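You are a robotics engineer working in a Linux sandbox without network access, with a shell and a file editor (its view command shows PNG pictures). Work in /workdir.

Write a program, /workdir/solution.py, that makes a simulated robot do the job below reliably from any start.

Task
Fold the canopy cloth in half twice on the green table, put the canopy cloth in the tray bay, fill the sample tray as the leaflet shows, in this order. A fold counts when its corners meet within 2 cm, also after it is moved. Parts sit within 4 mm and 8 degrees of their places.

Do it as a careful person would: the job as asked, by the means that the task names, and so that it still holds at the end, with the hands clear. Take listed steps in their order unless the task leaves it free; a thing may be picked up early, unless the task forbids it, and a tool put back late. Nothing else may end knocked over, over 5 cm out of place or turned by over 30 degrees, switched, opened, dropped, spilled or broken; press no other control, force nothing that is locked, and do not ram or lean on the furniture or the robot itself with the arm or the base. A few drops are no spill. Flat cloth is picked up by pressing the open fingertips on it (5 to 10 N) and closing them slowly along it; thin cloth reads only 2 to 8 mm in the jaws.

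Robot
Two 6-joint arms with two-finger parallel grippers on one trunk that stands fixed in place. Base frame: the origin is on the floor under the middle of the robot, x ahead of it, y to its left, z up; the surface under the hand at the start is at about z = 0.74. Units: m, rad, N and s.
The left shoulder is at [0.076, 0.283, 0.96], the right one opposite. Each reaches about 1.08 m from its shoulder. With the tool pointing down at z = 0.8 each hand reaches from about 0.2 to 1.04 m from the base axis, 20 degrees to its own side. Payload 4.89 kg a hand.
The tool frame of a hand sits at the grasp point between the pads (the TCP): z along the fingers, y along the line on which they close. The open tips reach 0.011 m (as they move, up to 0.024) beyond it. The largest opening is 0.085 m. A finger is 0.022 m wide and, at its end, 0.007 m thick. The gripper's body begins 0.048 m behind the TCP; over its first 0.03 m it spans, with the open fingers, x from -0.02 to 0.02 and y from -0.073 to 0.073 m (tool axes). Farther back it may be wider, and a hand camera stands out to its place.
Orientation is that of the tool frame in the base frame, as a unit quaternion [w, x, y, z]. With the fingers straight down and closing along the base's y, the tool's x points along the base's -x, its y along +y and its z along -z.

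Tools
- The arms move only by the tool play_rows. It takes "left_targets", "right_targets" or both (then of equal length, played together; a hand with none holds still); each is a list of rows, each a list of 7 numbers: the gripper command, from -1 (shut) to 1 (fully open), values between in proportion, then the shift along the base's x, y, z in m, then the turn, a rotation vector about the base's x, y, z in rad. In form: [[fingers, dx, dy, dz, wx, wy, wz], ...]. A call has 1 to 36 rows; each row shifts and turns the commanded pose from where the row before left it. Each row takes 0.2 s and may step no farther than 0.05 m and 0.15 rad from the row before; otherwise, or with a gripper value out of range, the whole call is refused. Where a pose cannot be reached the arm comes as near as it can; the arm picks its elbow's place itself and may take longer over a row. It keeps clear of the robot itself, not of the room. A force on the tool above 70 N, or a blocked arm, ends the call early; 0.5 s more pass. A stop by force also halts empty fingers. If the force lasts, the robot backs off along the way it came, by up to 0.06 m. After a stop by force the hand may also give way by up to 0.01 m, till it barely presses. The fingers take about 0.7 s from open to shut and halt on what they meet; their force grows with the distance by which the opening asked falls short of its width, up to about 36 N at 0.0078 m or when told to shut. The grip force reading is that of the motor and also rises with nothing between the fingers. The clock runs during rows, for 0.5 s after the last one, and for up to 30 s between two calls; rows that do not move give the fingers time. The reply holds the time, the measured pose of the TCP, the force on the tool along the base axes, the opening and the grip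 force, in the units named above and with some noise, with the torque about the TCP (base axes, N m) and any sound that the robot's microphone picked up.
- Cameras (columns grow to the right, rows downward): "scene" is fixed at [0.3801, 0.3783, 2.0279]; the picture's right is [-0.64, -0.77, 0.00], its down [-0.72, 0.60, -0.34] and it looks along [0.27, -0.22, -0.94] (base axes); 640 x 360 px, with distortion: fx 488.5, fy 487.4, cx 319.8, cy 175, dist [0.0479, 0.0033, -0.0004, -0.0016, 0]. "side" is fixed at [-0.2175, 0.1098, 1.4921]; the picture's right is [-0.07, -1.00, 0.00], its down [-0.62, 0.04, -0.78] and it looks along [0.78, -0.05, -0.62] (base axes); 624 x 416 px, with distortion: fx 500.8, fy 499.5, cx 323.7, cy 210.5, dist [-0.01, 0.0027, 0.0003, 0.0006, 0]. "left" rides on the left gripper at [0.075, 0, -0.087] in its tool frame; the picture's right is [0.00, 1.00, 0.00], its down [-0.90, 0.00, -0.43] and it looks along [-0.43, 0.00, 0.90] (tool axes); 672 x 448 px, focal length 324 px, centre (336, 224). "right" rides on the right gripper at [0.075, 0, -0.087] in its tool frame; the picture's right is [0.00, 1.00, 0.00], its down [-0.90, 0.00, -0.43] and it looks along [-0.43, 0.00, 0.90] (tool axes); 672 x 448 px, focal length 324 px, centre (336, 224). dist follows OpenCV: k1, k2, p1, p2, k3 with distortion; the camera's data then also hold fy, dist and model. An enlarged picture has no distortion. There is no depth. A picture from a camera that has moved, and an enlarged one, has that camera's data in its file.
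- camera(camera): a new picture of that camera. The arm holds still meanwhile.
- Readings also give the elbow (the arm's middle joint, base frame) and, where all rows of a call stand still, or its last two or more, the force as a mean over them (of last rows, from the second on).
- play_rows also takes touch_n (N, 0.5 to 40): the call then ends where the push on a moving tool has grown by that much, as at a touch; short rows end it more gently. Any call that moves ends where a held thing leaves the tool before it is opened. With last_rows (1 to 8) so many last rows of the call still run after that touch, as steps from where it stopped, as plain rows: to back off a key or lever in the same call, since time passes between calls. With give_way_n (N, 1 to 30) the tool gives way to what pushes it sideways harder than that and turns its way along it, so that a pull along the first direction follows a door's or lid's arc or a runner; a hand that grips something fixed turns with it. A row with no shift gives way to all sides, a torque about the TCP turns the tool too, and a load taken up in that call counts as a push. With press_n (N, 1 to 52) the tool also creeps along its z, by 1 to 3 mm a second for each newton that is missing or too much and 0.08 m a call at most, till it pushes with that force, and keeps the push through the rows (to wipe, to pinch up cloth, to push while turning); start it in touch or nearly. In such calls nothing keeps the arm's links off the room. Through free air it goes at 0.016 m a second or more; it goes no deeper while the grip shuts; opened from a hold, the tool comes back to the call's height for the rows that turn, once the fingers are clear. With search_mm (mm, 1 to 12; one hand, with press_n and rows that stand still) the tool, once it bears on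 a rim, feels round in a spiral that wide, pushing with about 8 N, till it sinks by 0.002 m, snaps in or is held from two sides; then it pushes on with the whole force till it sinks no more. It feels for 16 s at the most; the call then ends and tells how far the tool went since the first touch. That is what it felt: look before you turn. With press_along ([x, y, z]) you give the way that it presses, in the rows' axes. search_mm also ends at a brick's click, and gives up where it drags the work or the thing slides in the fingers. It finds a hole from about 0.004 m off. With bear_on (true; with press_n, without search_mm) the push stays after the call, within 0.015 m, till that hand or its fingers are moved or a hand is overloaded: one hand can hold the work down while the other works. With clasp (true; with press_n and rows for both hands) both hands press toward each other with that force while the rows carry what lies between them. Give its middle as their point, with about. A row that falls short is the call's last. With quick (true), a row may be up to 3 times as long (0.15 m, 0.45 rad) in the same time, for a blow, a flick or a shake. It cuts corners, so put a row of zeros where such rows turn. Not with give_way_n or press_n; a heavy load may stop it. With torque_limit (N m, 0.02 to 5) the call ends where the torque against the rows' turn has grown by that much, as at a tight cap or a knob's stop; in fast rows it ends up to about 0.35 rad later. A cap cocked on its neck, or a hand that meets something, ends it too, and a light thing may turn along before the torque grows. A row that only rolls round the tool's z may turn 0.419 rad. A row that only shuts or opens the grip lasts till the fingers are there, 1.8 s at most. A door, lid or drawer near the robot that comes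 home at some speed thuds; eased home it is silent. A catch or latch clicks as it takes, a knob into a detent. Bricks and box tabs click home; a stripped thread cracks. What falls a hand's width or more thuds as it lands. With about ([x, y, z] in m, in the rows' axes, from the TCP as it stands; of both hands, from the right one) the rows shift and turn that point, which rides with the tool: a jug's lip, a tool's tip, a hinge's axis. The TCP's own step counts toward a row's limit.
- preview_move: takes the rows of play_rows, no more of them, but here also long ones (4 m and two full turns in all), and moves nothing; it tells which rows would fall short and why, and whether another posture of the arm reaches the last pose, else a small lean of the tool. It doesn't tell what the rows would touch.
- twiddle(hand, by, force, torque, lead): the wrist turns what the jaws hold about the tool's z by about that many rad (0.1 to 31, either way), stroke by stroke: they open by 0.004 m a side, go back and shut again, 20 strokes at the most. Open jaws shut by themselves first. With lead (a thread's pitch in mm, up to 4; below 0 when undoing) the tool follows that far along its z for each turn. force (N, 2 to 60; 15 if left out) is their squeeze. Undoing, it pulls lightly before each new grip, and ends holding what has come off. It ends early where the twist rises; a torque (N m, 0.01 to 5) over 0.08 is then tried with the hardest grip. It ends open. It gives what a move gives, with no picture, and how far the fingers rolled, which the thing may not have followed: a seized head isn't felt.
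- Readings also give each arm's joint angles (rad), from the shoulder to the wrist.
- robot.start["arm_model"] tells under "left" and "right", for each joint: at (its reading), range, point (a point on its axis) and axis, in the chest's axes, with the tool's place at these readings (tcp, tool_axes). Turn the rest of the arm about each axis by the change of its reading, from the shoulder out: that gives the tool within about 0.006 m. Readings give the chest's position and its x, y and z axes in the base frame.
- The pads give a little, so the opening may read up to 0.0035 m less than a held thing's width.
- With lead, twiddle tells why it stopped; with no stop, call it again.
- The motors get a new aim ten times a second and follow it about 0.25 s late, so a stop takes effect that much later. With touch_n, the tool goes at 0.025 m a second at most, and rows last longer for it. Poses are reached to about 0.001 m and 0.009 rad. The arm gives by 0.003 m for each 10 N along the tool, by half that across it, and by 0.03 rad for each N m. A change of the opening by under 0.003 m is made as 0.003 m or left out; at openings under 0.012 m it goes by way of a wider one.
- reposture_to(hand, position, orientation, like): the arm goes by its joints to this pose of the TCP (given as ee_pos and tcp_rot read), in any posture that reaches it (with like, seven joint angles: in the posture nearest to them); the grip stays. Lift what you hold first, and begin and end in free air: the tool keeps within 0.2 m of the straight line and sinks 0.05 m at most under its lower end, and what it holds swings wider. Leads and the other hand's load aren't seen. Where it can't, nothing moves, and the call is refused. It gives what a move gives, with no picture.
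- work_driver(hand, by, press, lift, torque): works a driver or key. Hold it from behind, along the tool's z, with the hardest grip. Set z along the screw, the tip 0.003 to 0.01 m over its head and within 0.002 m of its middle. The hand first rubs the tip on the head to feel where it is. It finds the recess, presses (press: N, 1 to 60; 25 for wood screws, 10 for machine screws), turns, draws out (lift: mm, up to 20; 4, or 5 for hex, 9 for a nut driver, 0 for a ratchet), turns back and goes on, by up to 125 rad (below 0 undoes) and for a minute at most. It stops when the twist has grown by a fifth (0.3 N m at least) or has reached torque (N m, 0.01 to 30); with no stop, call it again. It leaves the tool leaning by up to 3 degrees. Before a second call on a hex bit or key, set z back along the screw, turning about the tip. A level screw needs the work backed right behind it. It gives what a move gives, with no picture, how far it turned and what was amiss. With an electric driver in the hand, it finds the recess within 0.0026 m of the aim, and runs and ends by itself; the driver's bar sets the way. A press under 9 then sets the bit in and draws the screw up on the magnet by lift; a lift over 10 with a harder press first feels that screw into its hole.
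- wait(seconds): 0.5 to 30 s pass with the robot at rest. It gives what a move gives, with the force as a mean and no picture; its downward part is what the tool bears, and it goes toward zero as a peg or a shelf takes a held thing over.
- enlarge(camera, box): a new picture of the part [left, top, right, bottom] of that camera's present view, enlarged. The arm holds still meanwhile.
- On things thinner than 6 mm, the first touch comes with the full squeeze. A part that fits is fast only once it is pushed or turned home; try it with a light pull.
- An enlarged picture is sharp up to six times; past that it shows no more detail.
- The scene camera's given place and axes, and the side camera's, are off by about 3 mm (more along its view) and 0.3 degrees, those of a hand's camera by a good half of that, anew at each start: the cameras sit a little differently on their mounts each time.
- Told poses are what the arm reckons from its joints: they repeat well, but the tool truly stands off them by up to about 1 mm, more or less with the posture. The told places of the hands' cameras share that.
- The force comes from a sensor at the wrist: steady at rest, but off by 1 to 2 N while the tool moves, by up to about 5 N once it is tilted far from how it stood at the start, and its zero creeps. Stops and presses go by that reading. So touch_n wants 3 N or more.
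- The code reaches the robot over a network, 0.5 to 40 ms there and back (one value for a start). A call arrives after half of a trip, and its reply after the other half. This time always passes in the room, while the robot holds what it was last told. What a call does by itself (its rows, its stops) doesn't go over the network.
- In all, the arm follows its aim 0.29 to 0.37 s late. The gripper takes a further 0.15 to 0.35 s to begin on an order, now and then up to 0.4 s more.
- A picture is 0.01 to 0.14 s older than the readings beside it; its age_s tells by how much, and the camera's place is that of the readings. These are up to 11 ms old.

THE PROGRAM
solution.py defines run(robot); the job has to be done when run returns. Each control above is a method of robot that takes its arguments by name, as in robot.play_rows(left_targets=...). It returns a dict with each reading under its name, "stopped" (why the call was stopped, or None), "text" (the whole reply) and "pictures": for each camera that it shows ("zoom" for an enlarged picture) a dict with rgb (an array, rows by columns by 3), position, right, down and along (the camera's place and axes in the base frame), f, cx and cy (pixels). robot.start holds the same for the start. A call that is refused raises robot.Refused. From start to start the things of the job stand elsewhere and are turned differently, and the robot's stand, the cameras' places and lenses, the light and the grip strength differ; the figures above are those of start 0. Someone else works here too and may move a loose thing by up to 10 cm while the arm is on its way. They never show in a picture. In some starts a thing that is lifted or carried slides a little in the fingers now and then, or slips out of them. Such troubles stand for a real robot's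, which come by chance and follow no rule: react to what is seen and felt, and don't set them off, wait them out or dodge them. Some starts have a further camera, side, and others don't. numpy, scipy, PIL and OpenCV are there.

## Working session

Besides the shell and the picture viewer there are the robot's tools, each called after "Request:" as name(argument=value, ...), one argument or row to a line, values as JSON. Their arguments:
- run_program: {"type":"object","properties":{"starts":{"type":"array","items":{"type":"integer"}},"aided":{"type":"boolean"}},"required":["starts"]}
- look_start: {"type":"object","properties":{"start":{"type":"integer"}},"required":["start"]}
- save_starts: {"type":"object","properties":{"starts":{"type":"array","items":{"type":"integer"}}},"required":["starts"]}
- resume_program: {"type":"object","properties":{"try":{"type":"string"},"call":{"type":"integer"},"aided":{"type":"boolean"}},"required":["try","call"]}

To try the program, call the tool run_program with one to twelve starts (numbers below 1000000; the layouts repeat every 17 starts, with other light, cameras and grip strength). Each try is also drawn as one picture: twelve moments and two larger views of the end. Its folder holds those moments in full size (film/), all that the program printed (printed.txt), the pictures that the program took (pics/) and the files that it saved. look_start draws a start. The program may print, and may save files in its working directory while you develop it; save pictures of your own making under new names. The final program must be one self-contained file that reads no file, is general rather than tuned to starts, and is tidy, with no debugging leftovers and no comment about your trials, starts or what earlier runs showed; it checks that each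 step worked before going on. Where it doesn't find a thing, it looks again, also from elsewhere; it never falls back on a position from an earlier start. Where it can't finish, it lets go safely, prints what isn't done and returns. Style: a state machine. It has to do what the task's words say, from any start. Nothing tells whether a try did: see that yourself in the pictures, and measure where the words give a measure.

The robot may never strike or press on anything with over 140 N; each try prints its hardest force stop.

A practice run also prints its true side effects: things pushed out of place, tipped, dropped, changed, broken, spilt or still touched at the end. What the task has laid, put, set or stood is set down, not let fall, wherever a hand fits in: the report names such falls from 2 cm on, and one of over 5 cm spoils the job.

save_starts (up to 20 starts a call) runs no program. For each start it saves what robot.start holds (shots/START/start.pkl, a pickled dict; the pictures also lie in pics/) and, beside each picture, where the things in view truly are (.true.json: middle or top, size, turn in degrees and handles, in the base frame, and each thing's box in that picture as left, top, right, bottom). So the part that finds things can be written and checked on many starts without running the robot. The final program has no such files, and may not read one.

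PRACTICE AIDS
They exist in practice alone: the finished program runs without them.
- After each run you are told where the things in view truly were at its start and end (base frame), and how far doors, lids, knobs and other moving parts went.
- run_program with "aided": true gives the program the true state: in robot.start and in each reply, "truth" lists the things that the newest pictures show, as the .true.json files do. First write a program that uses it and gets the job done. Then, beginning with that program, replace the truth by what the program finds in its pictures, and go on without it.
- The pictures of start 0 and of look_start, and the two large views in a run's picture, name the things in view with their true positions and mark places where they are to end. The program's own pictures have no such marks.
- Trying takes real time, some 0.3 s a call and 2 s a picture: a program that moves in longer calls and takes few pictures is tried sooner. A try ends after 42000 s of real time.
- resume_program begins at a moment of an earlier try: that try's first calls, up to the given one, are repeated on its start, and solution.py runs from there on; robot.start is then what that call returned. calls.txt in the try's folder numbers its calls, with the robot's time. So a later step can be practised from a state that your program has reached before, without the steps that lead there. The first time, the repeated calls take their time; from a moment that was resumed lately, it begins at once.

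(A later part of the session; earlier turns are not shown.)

```bash
cd /workdir && cat src/f_fill.py
```

```text
# ---------------------------------------------------------------- handling the parts

class Grip(collections.namedtuple("Grip", "yaw pitch height bite width opening")):
    """The hand on a part: how far up its axis the pads are, how far the fingertips go past that, and the jaws."""

    SQUEEZE = 0.011

    def on(self, part):
        pose = Pose(part.placed(self.height * UP), self.yaw, self.pitch * toward(self.yaw))
        return pose.backed(finger_length(self.width) - self.bite)


# A part's next move: the grip where it is, the grip at the goal, the part at the goal, and whether that is its socket.
Move = collections.namedtuple("Move", "start end goal seats")


class Planner:
    """Chooses how a part is taken, where it goes, and by which way."""

    HAND = "right"
    CLEAR, GAP, BITE = 0.1, 0.02, 0.012

    def __init__(self, rig, tray):
        self.rig, self.tray = rig, tray

    def home(self, part):
        """A copy of the part in its socket."""
        return part.standing(self.tray.place(SOCKETS[part.socket][0], FLOOR))

    def hover(self, pose):
        return pose.backed(self.CLEAR / -pose.axes[2, 2])

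    def sunk(self, part, grip):
        """How deep the fingertips would be in the table or the plate."""
        pose = grip.on(part)
        fingers = pose.p + hand_outline(grip.width)[0] @ pose.axes.T
        return -min(self.rig.blocks[name].gap(fingers).min() for name in Rig.FLOORS)

    def _room(self, part, grip):
        """The least gap for the open hand on and over the part, up to 1 cm, or -1 if it does not reach there."""
        rig, pose = self.rig, grip.on(part)
        poses = [pose, pose.moved(self.CLEAR * UP), self.hover(pose)]
        if not all(rig.reaches(self.HAND, pose) for pose in poses):
            return -1.0
        return min(0.01, *(rig.room(self.HAND, pose, grip.opening, [part.name]) for pose in poses))

    def _grips(self, part, yaws, pitches, depths, width, opening):
        """(merit, grip) for each yaw and pitch that has room, at the first (height, bite) that stays off the floor."""
        rig, now = self.rig, self.rig.pose(self.HAND)
        roll, bearing = wrap(now.yaw - rig.bearing(self.HAND, now.p)), rig.bearing(self.HAND, part.foot)
        for yaw in yaws:
            for pitch in pitches:
                grips = (Grip(yaw, pitch, *depth, width, min(opening, JAW_MAX)) for depth in depths)
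                grip = next((grip for grip in grips if self.sunk(part, grip) < -0.001), None)
                room = self._room(part, grip) if grip else -1.0
                if room > 0.0012:
                    yield room + 0.5 * grip.bite - 0.001 * abs(wrap(yaw - bearing) - roll), grip

    def move(self, part):
        """The move that brings the part nearest to being seated, or None."""
        if part.upright():
            any_yaw = self.rig.bearing(self.HAND, part.foot) + np.radians(np.arange(0, 360, 7.5))
            if part.kind is not KINDS["handle"] or part.turn is None:
                return self._move_upright(part, any_yaw)
            off_button = part.turn + np.radians(np.add.outer([0, 180], [0, 15, -15, 30, -30, 38, -38, 44, -44]).ravel())
            return self._move_upright(part, off_button) or self._move_upright(part, any_yaw)
        options = itertools.chain(self._across(part, 0.0, 0.013), self._endwise(part), *(
            self._across(part, askew, spare) for spare in (0.013, 0.005) for askew in (0.01, 0.25, -0.25, 0.5, -0.5, 0.7, -0.7)))
        return self._to_free_spot(part, options)

    def _move_upright(self, part, yaws):
        rig, kind, goal = self.rig, part.kind, self.home(part)
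        bearings = [rig.bearing(self.HAND, foot) for foot in (part.foot, goal.foot)]
        depths = [(kind.hold + self.BITE, bite) for bite in (self.BITE, 0.009, 0.006)]
        socket_room = functools.cache(lambda grip: self._room(goal, grip) if self.sunk(goal, grip) < 0.0075 else -1.0)
        direct, other = [], []
        for spare, lean in itertools.product((0.01, 0.006), [*np.arange(0.0, 0.55, 0.1), *np.arange(0.6, 0.97, 0.04)]):
            if direct and max(merit for merit, _ in direct) > 0.024 - 0.03 * lean or other and spare < 0.01 and not lean:
                break
            for merit, grip in self._grips(part, yaws, {lean, -lean}, depths, kind.width, kind.width + spare):
                other.append((merit - 0.03 * lean, grip))
                for yaw in self._socket_yaws(part, grip.yaw):
                    end = grip._replace(yaw=yaw, opening=kind.width + 0.005)
                    if socket_room(end) > 0.0005:
                        twist = abs(wrap(yaw - bearings[1]) - wrap(grip.yaw - bearings[0]))
                        direct.append((other[-1][0] + socket_room(end) - 0.0005 * twist, Move(grip, end, goal, True)))
        if direct:
            return max(direct, key=lambda option: option[0])[1]
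        return self._to_free_spot(part, [(grip, grip.pitch, None) for _, grip in sorted(other, reverse=True)])

    def _socket_yaws(self, part, yaw):
        """The yaws at the socket that turn the part as the leaflet shows, if it is taken at this yaw."""
        period = part.kind.period
        if period is None or part.turn is None:
            return self.tray.frame.yaw + np.radians(np.arange(0, 360, 15))
        return yaw + self.tray.frame.yaw + BUTTON_HEADING - part.turn + np.arange(0, 2 * np.pi - 0.01, period)

    def _across(self, part, askew, spare):
        """Options for a toppled part with the jaws on its sides: first to stand it up, then to lay it elsewhere."""
        kind, axis = part.kind, part.axes[:, 2]
        yaws = heading(axis) + askew + np.radians(np.arange(0, 360, 30 if axis[2] < -0.98 else 180))
        opening = 2 * kind.radius / np.cos(askew) + 0.03 * abs(askew) + spare
        standing, laying = [], []
        for most in (0.008, 0.004):
            depths = list(itertools.product((kind.waist, kind.hold + self.BITE), np.arange(most, -0.001, -0.002)))
            for merit, grip in self._grips(part, yaws, np.arange(-1.0, 1.01, 0.1), depths, kind.width, opening):
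                side = np.copysign(1.0, axis[:2] @ toward(grip.yaw))
                for options, rest, way in [(laying, np.pi / 2, np.pi * (side < 0))] + [(standing, 0.0, None)] * (abs(askew) < 0.1):
                    pitch = grip.pitch + side * (part.tilt() - rest)
                    if abs(pitch) < 1.05:
                        options.append((merit - 0.02 * (grip.pitch ** 2 + pitch ** 2), (grip, pitch, way)))
        for options in (standing, laying):
            yield from (option for _, option in sorted(options, key=lambda entry: -entry[0]))

    def _endwise(self, part):
        """Options for laying a lying part elsewhere with the jaws on its ends."""
        kind, axis = part.kind, part.axes[:, 2]
        yaws = heading(axis) + np.array([0.5, -0.5] if abs(axis[2]) < 0.25 else []) * np.pi
        depths = [(kind.height / 2, bite) for bite in (0.01, 0.006, 0.003)]
        grips = self._grips(part, yaws, np.arange(-0.8, 0.81, 0.1), depths, kind.height, kind.height + 0.012)
        for _, grip in sorted(grips, key=lambda entry: 0.02 * entry[1].pitch ** 2 - entry[0]):
            yield grip, grip.pitch, heading(axis) - grip.yaw

    def aside(self, part, move):
        """The move that stands a held part on the table instead, or None."""
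        return self._to_free_spot(part, [(move.start._replace(yaw=move.end.yaw), move.end.pitch, None)])

    def _free_spots(self, part):
        """Clear places near the part and its socket, where the hand can come from any side."""
        rig, found = self.rig, []
        spots = Grid([-0.1, FRONT + 0.05], [TABLE[0] / 2 - 0.05, 0.05], 0.02).points().reshape(-1, 3)
        space = np.min([block.beside(spots) for name, block in rig.blocks.items() if name not in ("table", part.name)], 0)
        cost = sum(np.linalg.norm(spots - foot, axis=1) for foot in (part.foot, self.home(part).foot)) / 2
        cost += 3 * np.maximum(rig.blocks["table"].beside(spots), -0.1) - 10 * np.minimum(space, 0.06 if part.upright() else 0.08)
        for k in np.argsort(cost):
            bearing = rig.bearing(self.HAND, spots[k])
            far = at(spots[k, :2] + 0.02 * toward(bearing), 0.18)
            if space[k] > part.kind.radius + 0.015 and all(norm(spots[k] - spot) > 0.045 for spot in found) \
                    and all(rig.reaches(self.HAND, Pose(far, bearing + turn)) for turn in (-2, 0, 2)):
                found.append(spots[k])
                if len(found) == 8:
                    break
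        return found

    def _can_raise(self, part):
        """Whether the hand has room to take the lying part slantwise from its top, as it must to stand it up."""
        kind = part.kind
        return self._room(part, Grip(heading(-part.axes[:, 2]), 0.7, kind.waist, 0.0, kind.width, 2 * kind.radius + 0.013)) > 0.008

    def _to_free_spot(self, part, options):
        """The first option that has room at a free spot, or None.

        An option is a grip, the pitch at the end, and where the part then points, from the hand's yaw;
        None for that if it stands. It is laid with its top toward the robot, from where it is easy to stand up.
        """
        spots = self._free_spots(part)
        for grip, pitch, way in options:
            for spot in spots:
                wanted, most = (grip.yaw, 180) if way is None else (self.rig.bearing(self.HAND, spot) + np.pi - way, 60)
                for turn in sorted(np.radians(np.arange(-most, most + 1, 20)), key=abs):
                    end, goal = grip._replace(yaw=wanted + turn, pitch=pitch), part.standing(spot)
                    if way is not None:
                        goal = part.posed(at(spot, part.kind.radius), Rotation.from_euler("yz", [np.pi / 2, end.yaw + way]).as_matrix())
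                    if self.sunk(goal, end) > -0.001:
                        break
                    if self._room(goal, end) > 0.006 and (way is None or self._can_raise(goal)):
                        return Move(grip, end, goal, False)
        return None

    def _track(self, part, start, end):
        """Four points over the table, joined by a way that keeps off tall things, the cloth and the edges."""
        rig, grid = self.rig, Grid(-TABLE / 2 - 0.1, TABLE / 2 + 0.1, 0.01)
        points = grid.points()
        ground = np.max([block.top * (block.beside(points) < (0.08 if name == "leaflet" else part.kind.radius + 0.018))
                         for name, block in rig.blocks.items() if name != part.name], 0)
        root = rig.frame.from_base(rig.arms[self.HAND].root)[:2]
        beyond = np.linalg.norm(points[..., :2] - root, axis=-1) - max(norm(start - root), norm(end - root), 0.75)
        toll = 1 + (ground / 0.025) ** 2 + 20 * inside(self.tray.frame.from_base(points), BAY_SIZE + 0.04, BAY)
        toll += 300 * np.maximum(rig.blocks["table"].beside(points) + 0.06, 0) + 3000 * np.maximum(beyond, 0)
        best, chance = np.linspace(start, end, 4), np.random.default_rng(0)
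        for spread in (0.1, 0.05, 0.02, 0.01):
            tracks = best + np.pad(spread * chance.standard_normal((300, 2, 2)), ((1, 0), (1, 1), (0, 0)))
            tolls = grid.read(toll, np.linspace(tracks[:, :-1], tracks[:, 1:], 30)).mean(0)
            best = tracks[(tolls * np.linalg.norm(np.diff(tracks, axis=1), axis=-1)).sum(1).argmin()]
        return best

    def _clear(self, part, load, width, pose):
        """The pose at the height where the load has a gap under it and the hand has room, and that room."""
        points = pose.p + load @ pose.axes.T
        rise = max(block.top - points[(block.beside(points) < 0.01) | (name == "table"), 2].min(initial=1.0)
                   for name, block in self.rig.blocks.items() if name not in (part.name, "leaflet"))
        pose = pose.moved((rise + self.GAP) * UP)
        while True:
            room = self.rig.room(self.HAND, pose, width, [part.name])
            if room > 0.01 or (pose.p + load @ pose.axes.T)[:, 2].min() > self.CLEAR:
                return pose, min(room, 0.01)
            pose = pose.moved(0.01 * UP)

    def way(self, part, move):
        """Poses that carry the held part to over its goal, never far over what lies beneath it."""
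        rig = self.rig
        start, end = (rig.unwound(self.HAND, pose) for pose in (rig.pose(self.HAND), move.end.on(move.goal)))
        load = (move.goal.points() - end.p) @ end.axes
        track = self._track(part, start.p[:2], end.p[:2])
        along = np.cumsum([0, *np.linalg.norm(np.diff(track, axis=0), axis=1)])
        turns = np.array([[start.yaw, start.lean @ toward(start.yaw)], [end.yaw, move.end.pitch]])
        steps = np.linspace(0, 1, 2 + int(along[-1] / 0.015 + np.abs(turns[1] - turns[0]).sum() / 0.2))
        ways = []
        for going, turning in ((steps, steps), (1.5 * steps, 2 * steps - 1), (1.5 * steps - 0.5, 2 * steps)):
            places = np.column_stack([np.interp(going * along[-1], along, track[:, k]) for k in (0, 1)])
            angles = turns[0] + np.clip(turning, 0, 1)[:, None] * (turns[1] - turns[0])
            poses, rooms = zip(*[self._clear(part, load, move.end.width, Pose(at(xy, 0.1), yaw, pitch * toward(yaw)))
                                 for xy, (yaw, pitch) in zip(places, angles)])
            heights = ndimage.grey_dilation([pose.p[2] for pose in poses], structure=[-0.05, -0.025, 0, 0, 0, -0.025, -0.05], mode="nearest")
            poses = [pose.placed(at(pose.p, z)) for pose, z in zip(poses, heights)]
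            ways.append((min(rooms) - max(0, max(rig.posture(self.HAND, pose).stretch for pose in poses) - Rig.STRETCH), poses))
            if ways[-1][0] >= 0.01:
                break
        return max(ways, key=lambda way: way[0])[1]


class Filler:
    """Looks at the parts, takes them from the table and sets them into their sockets."""

    HAND = Planner.HAND
    SLANTED = np.array([-0.47, 0.0, 0.883])

    def __init__(self, rig, tray):
        self.rig, self.tray = rig, tray
        self.planner = Planner(rig, tray)
        self.parts = [Part(*step) for step in LEAFLET]
        self.wide = None

    def note_places(self):
        """Brings the things that the arms keep clear of up to date."""
        frame, blocks = self.tray.frame, {name: self.rig.blocks[name] for name in ("table", "leaflet")}
        blocks["plate"] = Block(frame.origin, TRAY, PLATE, frame.yaw)
        for k, side in enumerate(np.array([(1, 0), (-1, 0), (0, 1), (0, -1)])):
            blocks[f"rim {k}"] = Block(self.tray.place(side * (TRAY / 2 - 0.003)), np.where(side, 0.006, TRAY), RIM, frame.yaw)
        for part in self.parts:
            if part.seated:
                part.take_pose(self.planner.home(part))
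            if part.foot is not None:
                blocks[part.name] = part.block()
        self.rig.blocks = blocks

    def besides(self, part):
        """Everything that may hide the part."""
        return [other for other in self.parts if other is not part and other.foot is not None] + [self.rig.blocks["leaflet"]]

    def travel(self, pose, jaws):
        """Takes the empty hand to a pose over the parts, round the leaflet if that is in the way."""
        rig, start = self.rig, self.rig.pose(self.HAND)
        rig.jaws[self.HAND], top = jaws, max(start.p[2], pose.p[2])
        ways = [[pose]] + [[end.placed([end.p[0] + aside, min(end.p[1], front), top + rise]) for end in (start, pose)] + [pose]
                           for aside, front, rise in ((0.0, 1.0, 0.0), (0.02, -0.03, 0.0), (0.07, -0.05, 0.03))]
        rig.go(self.HAND, *max(ways, key=lambda way: min(rig.room_along(self.HAND, way), 0.02)))

    # -- looking

    def survey(self, spots):
        rig, views = self.rig, []
        for spot in spots:
            bearing = rig.bearing(self.HAND, at(spot, 0))
            self.travel(rig.facing(self.HAND, at(spot, 0), 0.45, np.pi * (np.cos(bearing) < 0)), JAW_MAX)
            views.append(rig.view(self.HAND))
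        return views

    def see_tray(self, view, afresh=False):
        """Brings the tray's place up to date; False if the view does not show it."""
        view = view.without([part for part in self.parts if part.foot is not None])
        found = self.tray.follow(view, (0.006, 0.003, 0.0015), 18) or afresh and self.tray.search(view)
        self.note_places()
        return found

    def _close_up(self, part, spare):
        """Tints of an enlarged picture of the part and of so much around it."""
        self.wide = self.rig.view(self.HAND)
        box = self.wide.box((part.points()[:, None] + spare * np.vstack([np.eye(3), -np.eye(3)])).reshape(-1, 3))
        return Tints(self.rig.view(self.HAND, box), self.tray, self.besides(part))

    def sight(self, part, grip):
        """Measures an upright part from over it; False if it does not show so there."""
        self.travel(self.planner.hover(grip.on(part)), grip.opening)
        tints = self._close_up(part, 0.009)
        fit, self.score = max((part.fitted(part.covers([tints]), reaches, Part.SLIDING)
                               for reaches in ((0.01, 0.005, 0.002), (0.004, 0.002))), key=lambda fit: fit[1])
        part.take_pose(fit)
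        return self.score > (0.15 if part.colour == "silver" else 0.33) and part.read_turn(tints.view)

    def crowded(self, part):
        """Whether the last picture shows something unknown beside the part."""
        things = self.besides(part) + [part, self.tray.block()]
        return Tints(self.wide, self.tray, things).strange_area(part.foot, 0.07) > 0.00015

    def is_home(self, part):
        off = part.foot - self.planner.home(part).foot
        if not part.upright() or norm(off[:2]) > 0.005 or abs(off[2]) > 0.006:
            return False
        return part.kind is not KINDS["handle"] or abs(wrap(part.turn - self.tray.frame.yaw - BUTTON_HEADING)) < np.radians(6)

    def _look_from(self, part, yaw, pitch=0.0):
        rig, bearing = self.rig, self.rig.bearing(self.HAND, part.middle())
        poses = [rig.facing(self.HAND, part.middle(), distance, bearing + np.clip(wrap(yaw + turn - bearing), -2.4, 2.4), self.SLANTED, pitch)
                 for distance in (0.27, 0.33, 0.42, 0.55) for turn in (0.0, 0.5, -0.5)]
        self.travel(max(poses, key=lambda pose: min(rig.room(self.HAND, pose, JAW_MAX), 0.025)), JAW_MAX)
        return self._close_up(part, 0.055 - part.kind.radius)

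    def examine(self, part):
        """Looks at the part from three sides to find how it stands or lies; False if it is not there."""
        bearing = self.rig.bearing(self.HAND, part.middle())
        sights = [self._look_from(part, bearing + turn) for turn in (-2.0, 0.0, 2.0)]
        self.score = part.examine(sights, self.tray)
        if self.score < 0.25:
            return False
        if part.kind is KINDS["handle"]:
            if part.axes[:, 2] @ at(-toward(bearing), 1.5) < 0:
                part.take_pose(part.inverted())
            end = sights[1] if part.upright() else self._look_from(part, heading(-part.axes[:, 2]), 0.35)
            if not part.read_turn(end.view):
                part.take_pose(part.inverted())
        if part.upright():
            floors = np.array([FLOOR, PLATE] if self.tray.block().beside(part.foot) < 0 else [0.0])
            part.take_pose(part.standing(at(part.middle(), floors[np.abs(floors - part.foot[2]).argmin()])))
            part.read_turn(sights[1].view)
        return True

    # -- the moves

    def holds(self, grip):
        return -Grip.SQUEEZE + 0.002 < self.rig.width(self.HAND) - grip.width < 0.009

    def pick(self, part, grip):
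        """Closes the jaws on the part; False if the hand meets something first or finds nothing."""
        rig, pose = self.rig, grip.on(part)
        self.travel(pose.moved(Planner.CLEAR * UP), grip.opening)
        rig.go(self.HAND, pose.placed(at(pose.p, part.points()[:, 2].max() + 0.035)))
        if not rig.go(self.HAND, pose, touch_n=5):
            return False
        rig.set_jaws({self.HAND: grip.width - Grip.SQUEEZE})
        return self.holds(grip)

    def carry(self, part, move):
        """Lifts the held part and takes it to over its goal; False if the hand is stopped or has lost it."""
        first, *way = self.planner.way(part, move)
        return all(self.rig.go(self.HAND, *poses, speed=0.12) and self.holds(move.end) for poses in ([first], way))

    def let_go(self, grip):
        rig = self.rig
        rig.set_jaws({self.HAND: grip.opening})
        pose = rig.pose(self.HAND)
        rig.go(self.HAND, pose.moved(0.03 * UP), speed=0.06)
        rig.go(self.HAND, pose.moved(Planner.CLEAR * UP))

    def release(self, grip):
        """Opens the hand where it is, after lowering what it may still hold until that touches."""
        if self.rig.jaws[self.HAND] < grip.width and self.holds(grip):
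            self.rig.go(self.HAND, self.rig.pose(self.HAND).moved(-0.15 * UP), touch_n=3)
        self.let_go(grip)

    def lower(self, move):
        """Brings the held part straight down to its goal, or until it touches."""
        rig, pose, height = self.rig, move.end.on(move.goal), self.rig.pose(self.HAND).p[2]
        if rig.go(self.HAND, pose.placed(at(pose.p, height)), pose.placed(at(pose.p, min(height, pose.p[2] + 0.03))), speed=0.1):
            rig.go(self.HAND, pose.moved(-0.004 * UP), touch_n=3)

    def insert(self, move):
        """Lowers the held part into its socket, feeling for it if need be; False if it does not go in."""
        rig, bottom = self.rig, move.end.on(move.goal).p[2] + max(self.planner.sunk(move.goal, move.end), 0.0)
        self.lower(move)
        for feeling in (dict(press_n=7, give_way_n=2), dict(press_n=8, search_mm=5)):
            if self.holds(move.end) and rig.pose(self.HAND).p[2] > bottom + 0.0035:
                rig.play({self.HAND: [rig.row(self.HAND)] * 4}, press_along=[0.0, 0.0, -1.0], **feeling)
        return self.holds(move.end) and rig.pose(self.HAND).p[2] <= bottom + 0.0035
```

```bash
cd /workdir && cat fake2.py nn.sh snaps.py vw.py; ls runs | tail -40
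```

```text
# dry run with a rendered flat scene: python3 fake2.py START...
from fake import *
g={};exec(compile(open('/workdir/solution.py').read(),'solution.py','exec'),g)
os.chdir('/workdir/tmp')
for n in map(int,sys.argv[1:]):
    F=g['Frame'](*table(n));TF=g['Frame']([.225,-.118,0],0);box=[None]
    def render(d):
        v=g['View'](d,F);u=np.stack(np.meshgrid(np.arange(672),np.arange(448)),-1);ins=g['inside'];P=v.ground(u);im=np.zeros((448,672,3),np.uint8)+70
        im[ins(P,(1.2,.68))]=(110,150,105);im[ins(P,(.42,.3),(.11,.26))]=220
        Q=TF.from_base(v.ground(u,.018));im[ins(Q,(.212,.37))]=(60,63,72);im[ins(Q,(.2,.182),(0,-.0875))]=130
        for c,r in g['SOCKETS']: im[np.linalg.norm(Q[...,:2]-c,axis=-1)<r]=50
        now=getattr(J,'now','')
        c,sz={'turn_strip':((-.05,-.21),(.28,.14)),'fold_again':((J.cloth_place[0],-.222),(.14,.28)),'turn_packet':((J.cloth_place[0],-.26),(.14,.14)),'stow':((0,-.292),(.14,.14)),'inspect_bay':((.225,-.026),(.14,.14))}.get(now,((-.05,-.17),(.28,.28) if J.tries['spread']>1 else (.2,.26)))
        m=ins(P,sz,c)
        if sz[0]==.28 and sz[1]==.28 and not J.smoothed and now=='inspect_flat': m&=np.abs(P[...,:2]-c).sum(-1)<.255
        im[m]=(35,50,120);return cv2.GaussianBlur(im,(0,0),.7)
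    fk=Fake(n,render);fk.st['left_width']=fk.st['right_width']=.085
    old=fk.play_rows
    def pr(**k):
        r=old(**k)
        for h in ('left','right'):
            fk.st[h+'_width']=r[h+'_width']=max(r[h+'_width'],.004)
            if h+'_targets' in k:
                J.rig.last=r;p=J.rig.pose(h)
                if J.rig.frame.yaw and not J.rig.reaches(h,p): print('   unreachable',J.now,h,p.p,np.array(J.rig.posture(h,p)[:3]))
        if J.rig.frame.yaw:
            a=J.rig.apart({h:J.rig.pose(h) for h in ('left','right')})
            if a<.19: print('   apart',J.now,round(a,3),J.rig.tip('left').round(2))
        return r
    fk.play_rows=pr
    J=g['DJob'](fk);J.rig.T={};print('start',n);J.run();print(round(fk.st['time']),'s',J.rig.n,'calls',{k:(b.centre-b.half).round(2).tolist() for k,b in J.rig.blocks.items() if k in('leaflet 0','tray')})
#!/bin/bash
# nn.sh run start from to : condensed notes
awk -v a=${3:-0} -v b=${4:-9999} '$1>=a && $1<=b' runs/$1_start$2/notes.txt | grep -v "  ! $" | grep -v STATE | cut -c1-${5:-170}
from vis import *
def load(f):
    d,C=pickle.load(open(f,'rb'));sh=Sheet.__new__(Sheet);sh.__dict__=d;g=Grid.__new__(Grid);g.__dict__=d['grid'];sh.grid=g;sh.stripes=sh.stripes.astype(np.float32)
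    return sh,C
if __name__=='__main__':
    os.system('rm -f tmp/a.png')
    cols=int(sys.argv[3]);ims=[]
    for run in sorted(glob.glob('runs/'+sys.argv[1])):
        fs=sorted(f for t in sys.argv[2].split(',') for f in glob.glob(run+'/snap_*'+t+'*.pkl'))
        if len(sys.argv)>5: fs=eval('fs['+sys.argv[5]+']')
        for f in fs:
            sh,C=load(f);im=draw(sh,C,run.split('start')[-1]+' '+f.split('snap_')[-1][:-4]);ims.append(cv2.resize(im,(500,500)))
        while len(ims)%cols and len(sys.argv)<=6: ims.append(np.zeros((500,500,3),np.uint8))
    mont(ims,cols,'tmp/a.png',float(sys.argv[4]))
# vw.py cols scale file... : crops of saved views around the cloth, truth corners numbered
from vis import *
def loadv(f):
    d,T,yaw,P=pickle.load(open(f,'rb'));v=View.__new__(View);v.__dict__=d;v.rgb=cv2.imdecode(d['rgb'],1);v.free=cv2.imdecode(d['free'],0);return v,T,P
if __name__=='__main__':
    ims=[]
    for f in sys.argv[3:]:
        v,T,P=loadv(f);im=v.rgb[...,::-1].copy()
        if 'canopy cloth' in T and 'own_corners' in T['canopy cloth']:
            for k,p in enumerate(v.pixel(T['canopy cloth']['own_corners'])):
                p=tuple(int(x) for x in p);cv2.circle(im,p,3,(0,0,255),1);cv2.putText(im,str(k),(p[0]+5,p[1]),0,0.5,(0,255,255),1)
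        cv2.putText(im,f.split('runs/')[-1][:-4],(5,18),0,0.55,(255,255,0),1);ims.append(im)
    mont(ims,int(sys.argv[1]),'tmp/a.png',float(sys.argv[2]))
021_start19
021_start22
021_start23
021_start28
022_start0
022_start1
022_start10
022_start14
022_start16
022_start2
022_start3
022_start4
022_start5
022_start6
022_start7
022_start8
023_start7
024_start4
025_start7
026_start4
027_start4
028_start4
029_start0
029_start10
029_start3
029_start4
029_start5
029_start6
030_start102
030_start103
030_start104
030_start109
030_start112
030_start114
030_start54
030_start55
030_start56
030_start62
030_start64
030_start74
```

```bash
cd /workdir && for r in 023_start7 024_start4 025_start7 026_start4 027_start4 028_start4; do echo $r; grep -E "SNAP|FRONT" runs/$r/notes.txt | cut -c1-230; done; grep -h -i "left the\|slip\|leaves" runs/02[0-2]*/notes.txt | cut -c1-200 | head -12
```

```text
023_start7
3 280 SNAP -turn_stri [[99, -156, 5], [-185, -148, 6], [-187, -147, 1], [98, -160, 1]] top14 pairs[5, 6, 286] area0.50 sides [282. 137. 280. 141.] flaws [84. 88. 91. 86.]
9 296 SNAP turn_stri-fold_agai [[83, -322, 5], [86, -37, 6], [87, -36, 1], [81, -321, 1]] top14 pairs[5, 5, 286] area0.50 sides [138. 280. 141. 281.] flaws [87. 92. 86. 85.]
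27 345 SNAP fold_agai-turn_pack [[78, -153, 10], [83, -151, 14], [47, -125, 1], [47, -132, 8]] top30 pairs[7, 10, 46] area0.28 sides [140. 170. 147. 143.] flaws [ 92.  87. 106.  84.]
33 363 SNAP turn_pack-stow [[-70, -295, 9], [-74, -295, 14], [-43, -326, 1], [-40, -318, 8]] top27 pairs[7, 11, 46] area0.28 sides [146. 146. 140. 168.] flaws [107.  90.  87.  87.]
40 374 SNAP turn_pack-stow [[-68, -338, 13], [-72, -341, 17], [-40, -352, -27], [-39, -351, -26]] top28 pairs[1, 6, 56] area0.27 sides [146. 147. 140. 146.] flaws [85. 91. 89. 86.]
40 374 FRONT -0.34241489913359824 (np.float32(0.1568819), -1)
60 408 SNAP stow-inspect_b [[143, -62, 11], [151, -71, 18], [180, -101, 6], [189, -83, 6]] top32 pairs[14, 20, 54] area0.31 sides [152. 152. 150. 173.] flaws [108.  83.  87.  83.]
71 425 SNAP stow-inspect_b [[143, -62, 11], [151, -71, 18], [180, -103, 6], [187, -86, 6]] top29 pairs[14, 19, 55] area0.31 sides [150. 155. 150. 174.] flaws [107.  85.  89.  84.]
024_start4
3 271 SNAP -turn_stri [[96, -148, 8], [85, -147, 2], [-194, -144, 3], [-188, -143, 3]] top22 pairs[6, 13, 290] area0.50 sides [279. 137. 285. 138.] flaws [87. 87. 90. 87.]
9 286 SNAP turn_stri-fold_agai [[-53, -43, 8], [-53, -54, 2], [-60, -326, 3], [-60, -319, 3]] top10 pairs[7, 13, 283] area0.51 sides [139. 288. 138. 278.] flaws [87. 88. 88. 86.]
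27 334 SNAP fold_agai-turn_pack [[-45, -136, 7], [-47, -154, 4], [-55, -159, 1], [-52, -158, 1]] top16 pairs[3, 7, 26] area0.27 sides [134. 142. 147. 157.] flaws [88. 90. 84. 89.]
33 352 SNAP turn_pack-stow [[69, -318, 7], [70, -299, 3], [79, -295, 1], [76, -296, 1]] top15 pairs[3, 7, 26] area0.28 sides [147. 160. 136. 145.] flaws [82. 90. 87. 90.]
40 362 SNAP turn_pack-stow [[72, -365, 4], [72, -346, 3], [81, -341, 0], [78, -342, 1]] top15 pairs[3, 7, 26] area0.27 sides [147. 158. 136. 144.] flaws [82. 90. 87. 89.]
40 362 FRONT -0.3406612543542799 (np.float32(0.15248768), 1)
62 397 SNAP stow-inspect_b [[287, -104, 14], [292, -83, 10], [296, -86, 6], [293, -87, 6]] top21 pairs[3, 6, 22] area0.29 sides [147. 165. 141. 145.] flaws [81. 90. 87. 89.]
73 412 SNAP stow-inspect_b [[286, -106, 12], [293, -82, 11], [296, -86, 6], [293, -87, 7]] top21 pairs[3, 6, 25] area0.29 sides [148. 169. 141. 145.] flaws [82. 90. 88. 89.]
025_start7
5 283 SNAP -turn_stri [[99, -156, 5], [-185, -148, 6], [-187, -147, 1], [98, -160, 1]] top14 pairs[5, 6, 286] area0.50 sides [282. 137. 281. 142.] flaws [84. 88. 91. 86.]
11 299 SNAP turn_stri-fold_agai [[78, -366, -5], [82, -82, 6], [83, -81, 1], [78, -357, -17]] top11 pairs[5, 15, 285] area0.50 sides [138. 274. 141. 281.] flaws [90. 91. 86. 85.]
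11 299 FRONT (-0.3424025162642811, np.float32(0.28118932))
32 332 SNAP fold_agai-turn_pack [[83, -192, 10], [88, -197, 6], [88, -194, 1], [87, -199, 17]] top20 pairs[5, 8, 17] area0.26 sides [142. 140. 143. 144.] flaws [85. 85. 85. 87.]
38 352 SNAP turn_pack-stow [[-66, -364, 4], [-69, -358, -1], [-71, -356, -8], [-69, -359, 10]] top15 pairs[8, 9, 18] area0.26 sides [140. 139. 143. 142.] flaws [85. 91. 86. 85.]
38 352 FRONT (-0.3424159392098316, np.float32(0.14191541))
54 386 SNAP stow-inspect_b [[157, -95, 9], [154, -92, 9], [155, -91, 6], [152, -87, 16]] top28 pairs[3, 4, 12] area0.23 sides [110. 134. 147. 150.] flaws [105. 105.  97.  88.]
026_start4
5 274 SNAP -turn_stri [[96, -148, 8], [85, -147, 2], [-194, -144, 3], [-188, -143, 3]] top22 pairs[6, 13, 290] area0.50 sides [279. 138. 286. 138.] flaws [87. 86. 90. 86.]
11 288 SNAP turn_stri-fold_agai [[-90, -360, 1], [-90, -348, 0], [-92, -71, 3], [-92, -78, 3]] top12 pairs[7, 12, 289] area0.50 sides [138. 280. 139. 284.] flaws [90. 88. 85. 88.]
11 288 FRONT (-0.3402735979213551, np.float32(0.28245747))
32 316 SNAP fold_agai-turn_pack [[-100, -188, 19], [-87, -205, 12], [-87, -87, 3], [-87, -94, 3]] top33 pairs[7, 23, 118] area0.34 sides [138. 187. 141. 194.] flaws [91. 88. 84. 89.]
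39 337 SNAP turn_pack-stow [[-65, -237, 13], [-68, -217, 14], [-123, -316, 2], [-122, -309, 3]] top30 pairs[7, 20, 114] area0.33 sides [141. 189. 139. 189.] flaws [ 86. 109.  93.  87.]
39 337 FRONT (-0.3404203942584797, np.float32(0.19017765))
56 374 SNAP stow-inspect_b [[117, -9, 32], [123, 36, 26], [125, -65, 18], [147, -64, 6]] top42 pairs[25, 46, 105] area0.34 sides [170. 129. 181. 193.] flaws [95. 92. 94. 80.]
027_start4
5 274 SNAP -turn_stri [[96, -148, 8], [85, -147, 2], [-194, -144, 3], [-188, -143, 3]] top22 pairs[6, 13, 290] area0.50 sides [279. 138. 286. 138.] flaws [87. 86. 90. 87.]
11 288 SNAP turn_stri-fold_agai [[48, -360, 2], [49, -348, 0], [42, -69, 3], [43, -75, 3]] top14 pairs[6, 12, 291] area0.50 sides [138. 283. 139. 282.] flaws [88. 89. 85. 88.]
11 288 FRONT (-0.34056179448625945, np.float32(0.28230911))
32 318 SNAP fold_agai-turn_pack [[50, -176, 4], [49, -198, 4], [52, -181, 3], [52, -188, 2]] top32 pairs[5, 7, 22] area0.25 sides [141. 144. 140. 132.] flaws [91. 84. 89. 89.]
38 336 SNAP turn_pack-stow [[-73, -353, 3], [-67, -336, 4], [-73, -348, 3], [-72, -341, 3]] top32 pairs[5, 7, 18] area0.25 sides [141. 128. 141. 146.] flaws [89. 97. 93. 84.]
38 336 FRONT (-0.3405863710680877, np.float32(0.13823818))
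55 372 SNAP stow-inspect_b [[138, -77, 10], [146, -62, 9], [140, -80, 9], [143, -78, 7]] top36 pairs[4, 4, 19] area0.26 sides [ 73. 162. 157. 145.] flaws [127. 126.  83.  82.]
028_start4
5 274 SNAP -turn_stri [[96, -148, 8], [85, -147, 2], [-194, -144, 3], [-188, -143, 3]] top22 pairs[6, 13, 290] area0.50 sides [279. 138. 286. 138.] flaws [87. 86. 90. 86.]
11 288 SNAP turn_stri-fold_agai [[63, -360, 2], [64, -348, 0], [53, -68, 3], [54, -75, 3]] top15 pairs[7, 12, 292] area0.50 sides [138. 283. 139. 280.] flaws [88. 90. 86. 88.]
11 288 FRONT (-0.34057939350192495, np.float32(0.2823928))
32 319 SNAP fold_agai-turn_pack [[59, -192, 9], [59, -199, 7], [60, -196, 4], [61, -201, 3]] top16 pairs[4, 5, 11] area0.26 sides [144. 142. 139. 145.] flaws [84. 83. 86. 87.]
38 337 SNAP turn_pack-stow [[-67, -360, 8], [-67, -353, 6], [-69, -356, 2], [-69, -350, 1]] top15 pairs[5, 6, 12] area0.26 sides [139. 146. 145. 144.] flaws [86. 88. 83. 82.]
38 337 FRONT (-0.34055346582672635, np.float32(0.14313781))
55 373 SNAP stow-inspect_b [[149, -93, 14], [149, -91, 9], [150, -96, 8], [149, -92, 7]] top21 pairs[2, 4, 7] area0.28 sides [145. 148. 147. 145.] flaws [83. 84. 82. 81.]
127 289   ! stopped in row 2 (left hand): the held thing left the tool; the commanded pose is now the measured one
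310 728   ! stopped in row 1 (right hand): the held thing left the tool; the commanded pose is now the measured one
40 71   ! stopped in row 2 (right hand): the held thing left the tool; the commanded pose is now the measured one
64 132   ! stopped in row 2 (right hand): the held thing left the tool; the commanded pose is now the measured one
159 347   ! stopped in row 2 (right hand): the held thing left the tool; the commanded pose is now the measured one
241 542   ! stopped in row 1 (left hand): the held thing left the tool; the commanded pose is now the measured one
242 543   ! stopped in row 2 (left hand): the held thing left the tool; the commanded pose is now the measured one
279 596   ! stopped in row 2 (left hand): the held thing left the tool; the commanded pose is now the measured one
168 362   ! stopped in row 4 (left hand): the held thing left the tool; the commanded pose is now the measured one
```

```bash
cd /workdir && python3 snaps.py '022*' 'fold_once' 6 0.55 && cat vis.py
```

```text
from kite import *
G=load_src('a_base.py','b_scene.py','c_sheet.py');globals().update(G)
def draw(sh,C=None,label=''):
    im=sh.rgb[...,::-1].copy();g=sh.grid
    P=lambda p:tuple(int(round(x)) for x in g.cell(p))
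    T=[]
    if sh.found:
        cv2.polylines(im,[g.cell(sh.outline).round().astype(np.int32)],True,(255,255,255),1)
        T=sh.tips()
        for t in T:
            for e in t.edges: cv2.line(im,P(t.xy),P(t.xy+0.025*e),(0,255,255),1)
    if C is not None:
        for p in C: cv2.circle(im,P(p),4,(0,0,255),-1)
    im=im[::-1].copy()
    for t in T:
        x,y=P(t.xy-0.015*t.inward);cv2.putText(im,'%d'%(t.likeness*100),(x-10,im.shape[0]-y+5),0,0.6,(0,0,0) if t.likeness<.5 else (0,0,255),2)
    cv2.putText(im,label+' %.2f'%(sh.area/.28**2),(5,18),0,0.6,(255,255,0),2)
    return im
if __name__=='__main__':
    ims=[]
    for f,v,C in items(sys.argv[1]):
        sh=Sheet(v,C.mean(0),0.22);ims.append(draw(sh,C,f[9:-9].replace('/pics','')))
    mont(ims,int(sys.argv[2]),'tmp/a.png',float(sys.argv[3]))
```

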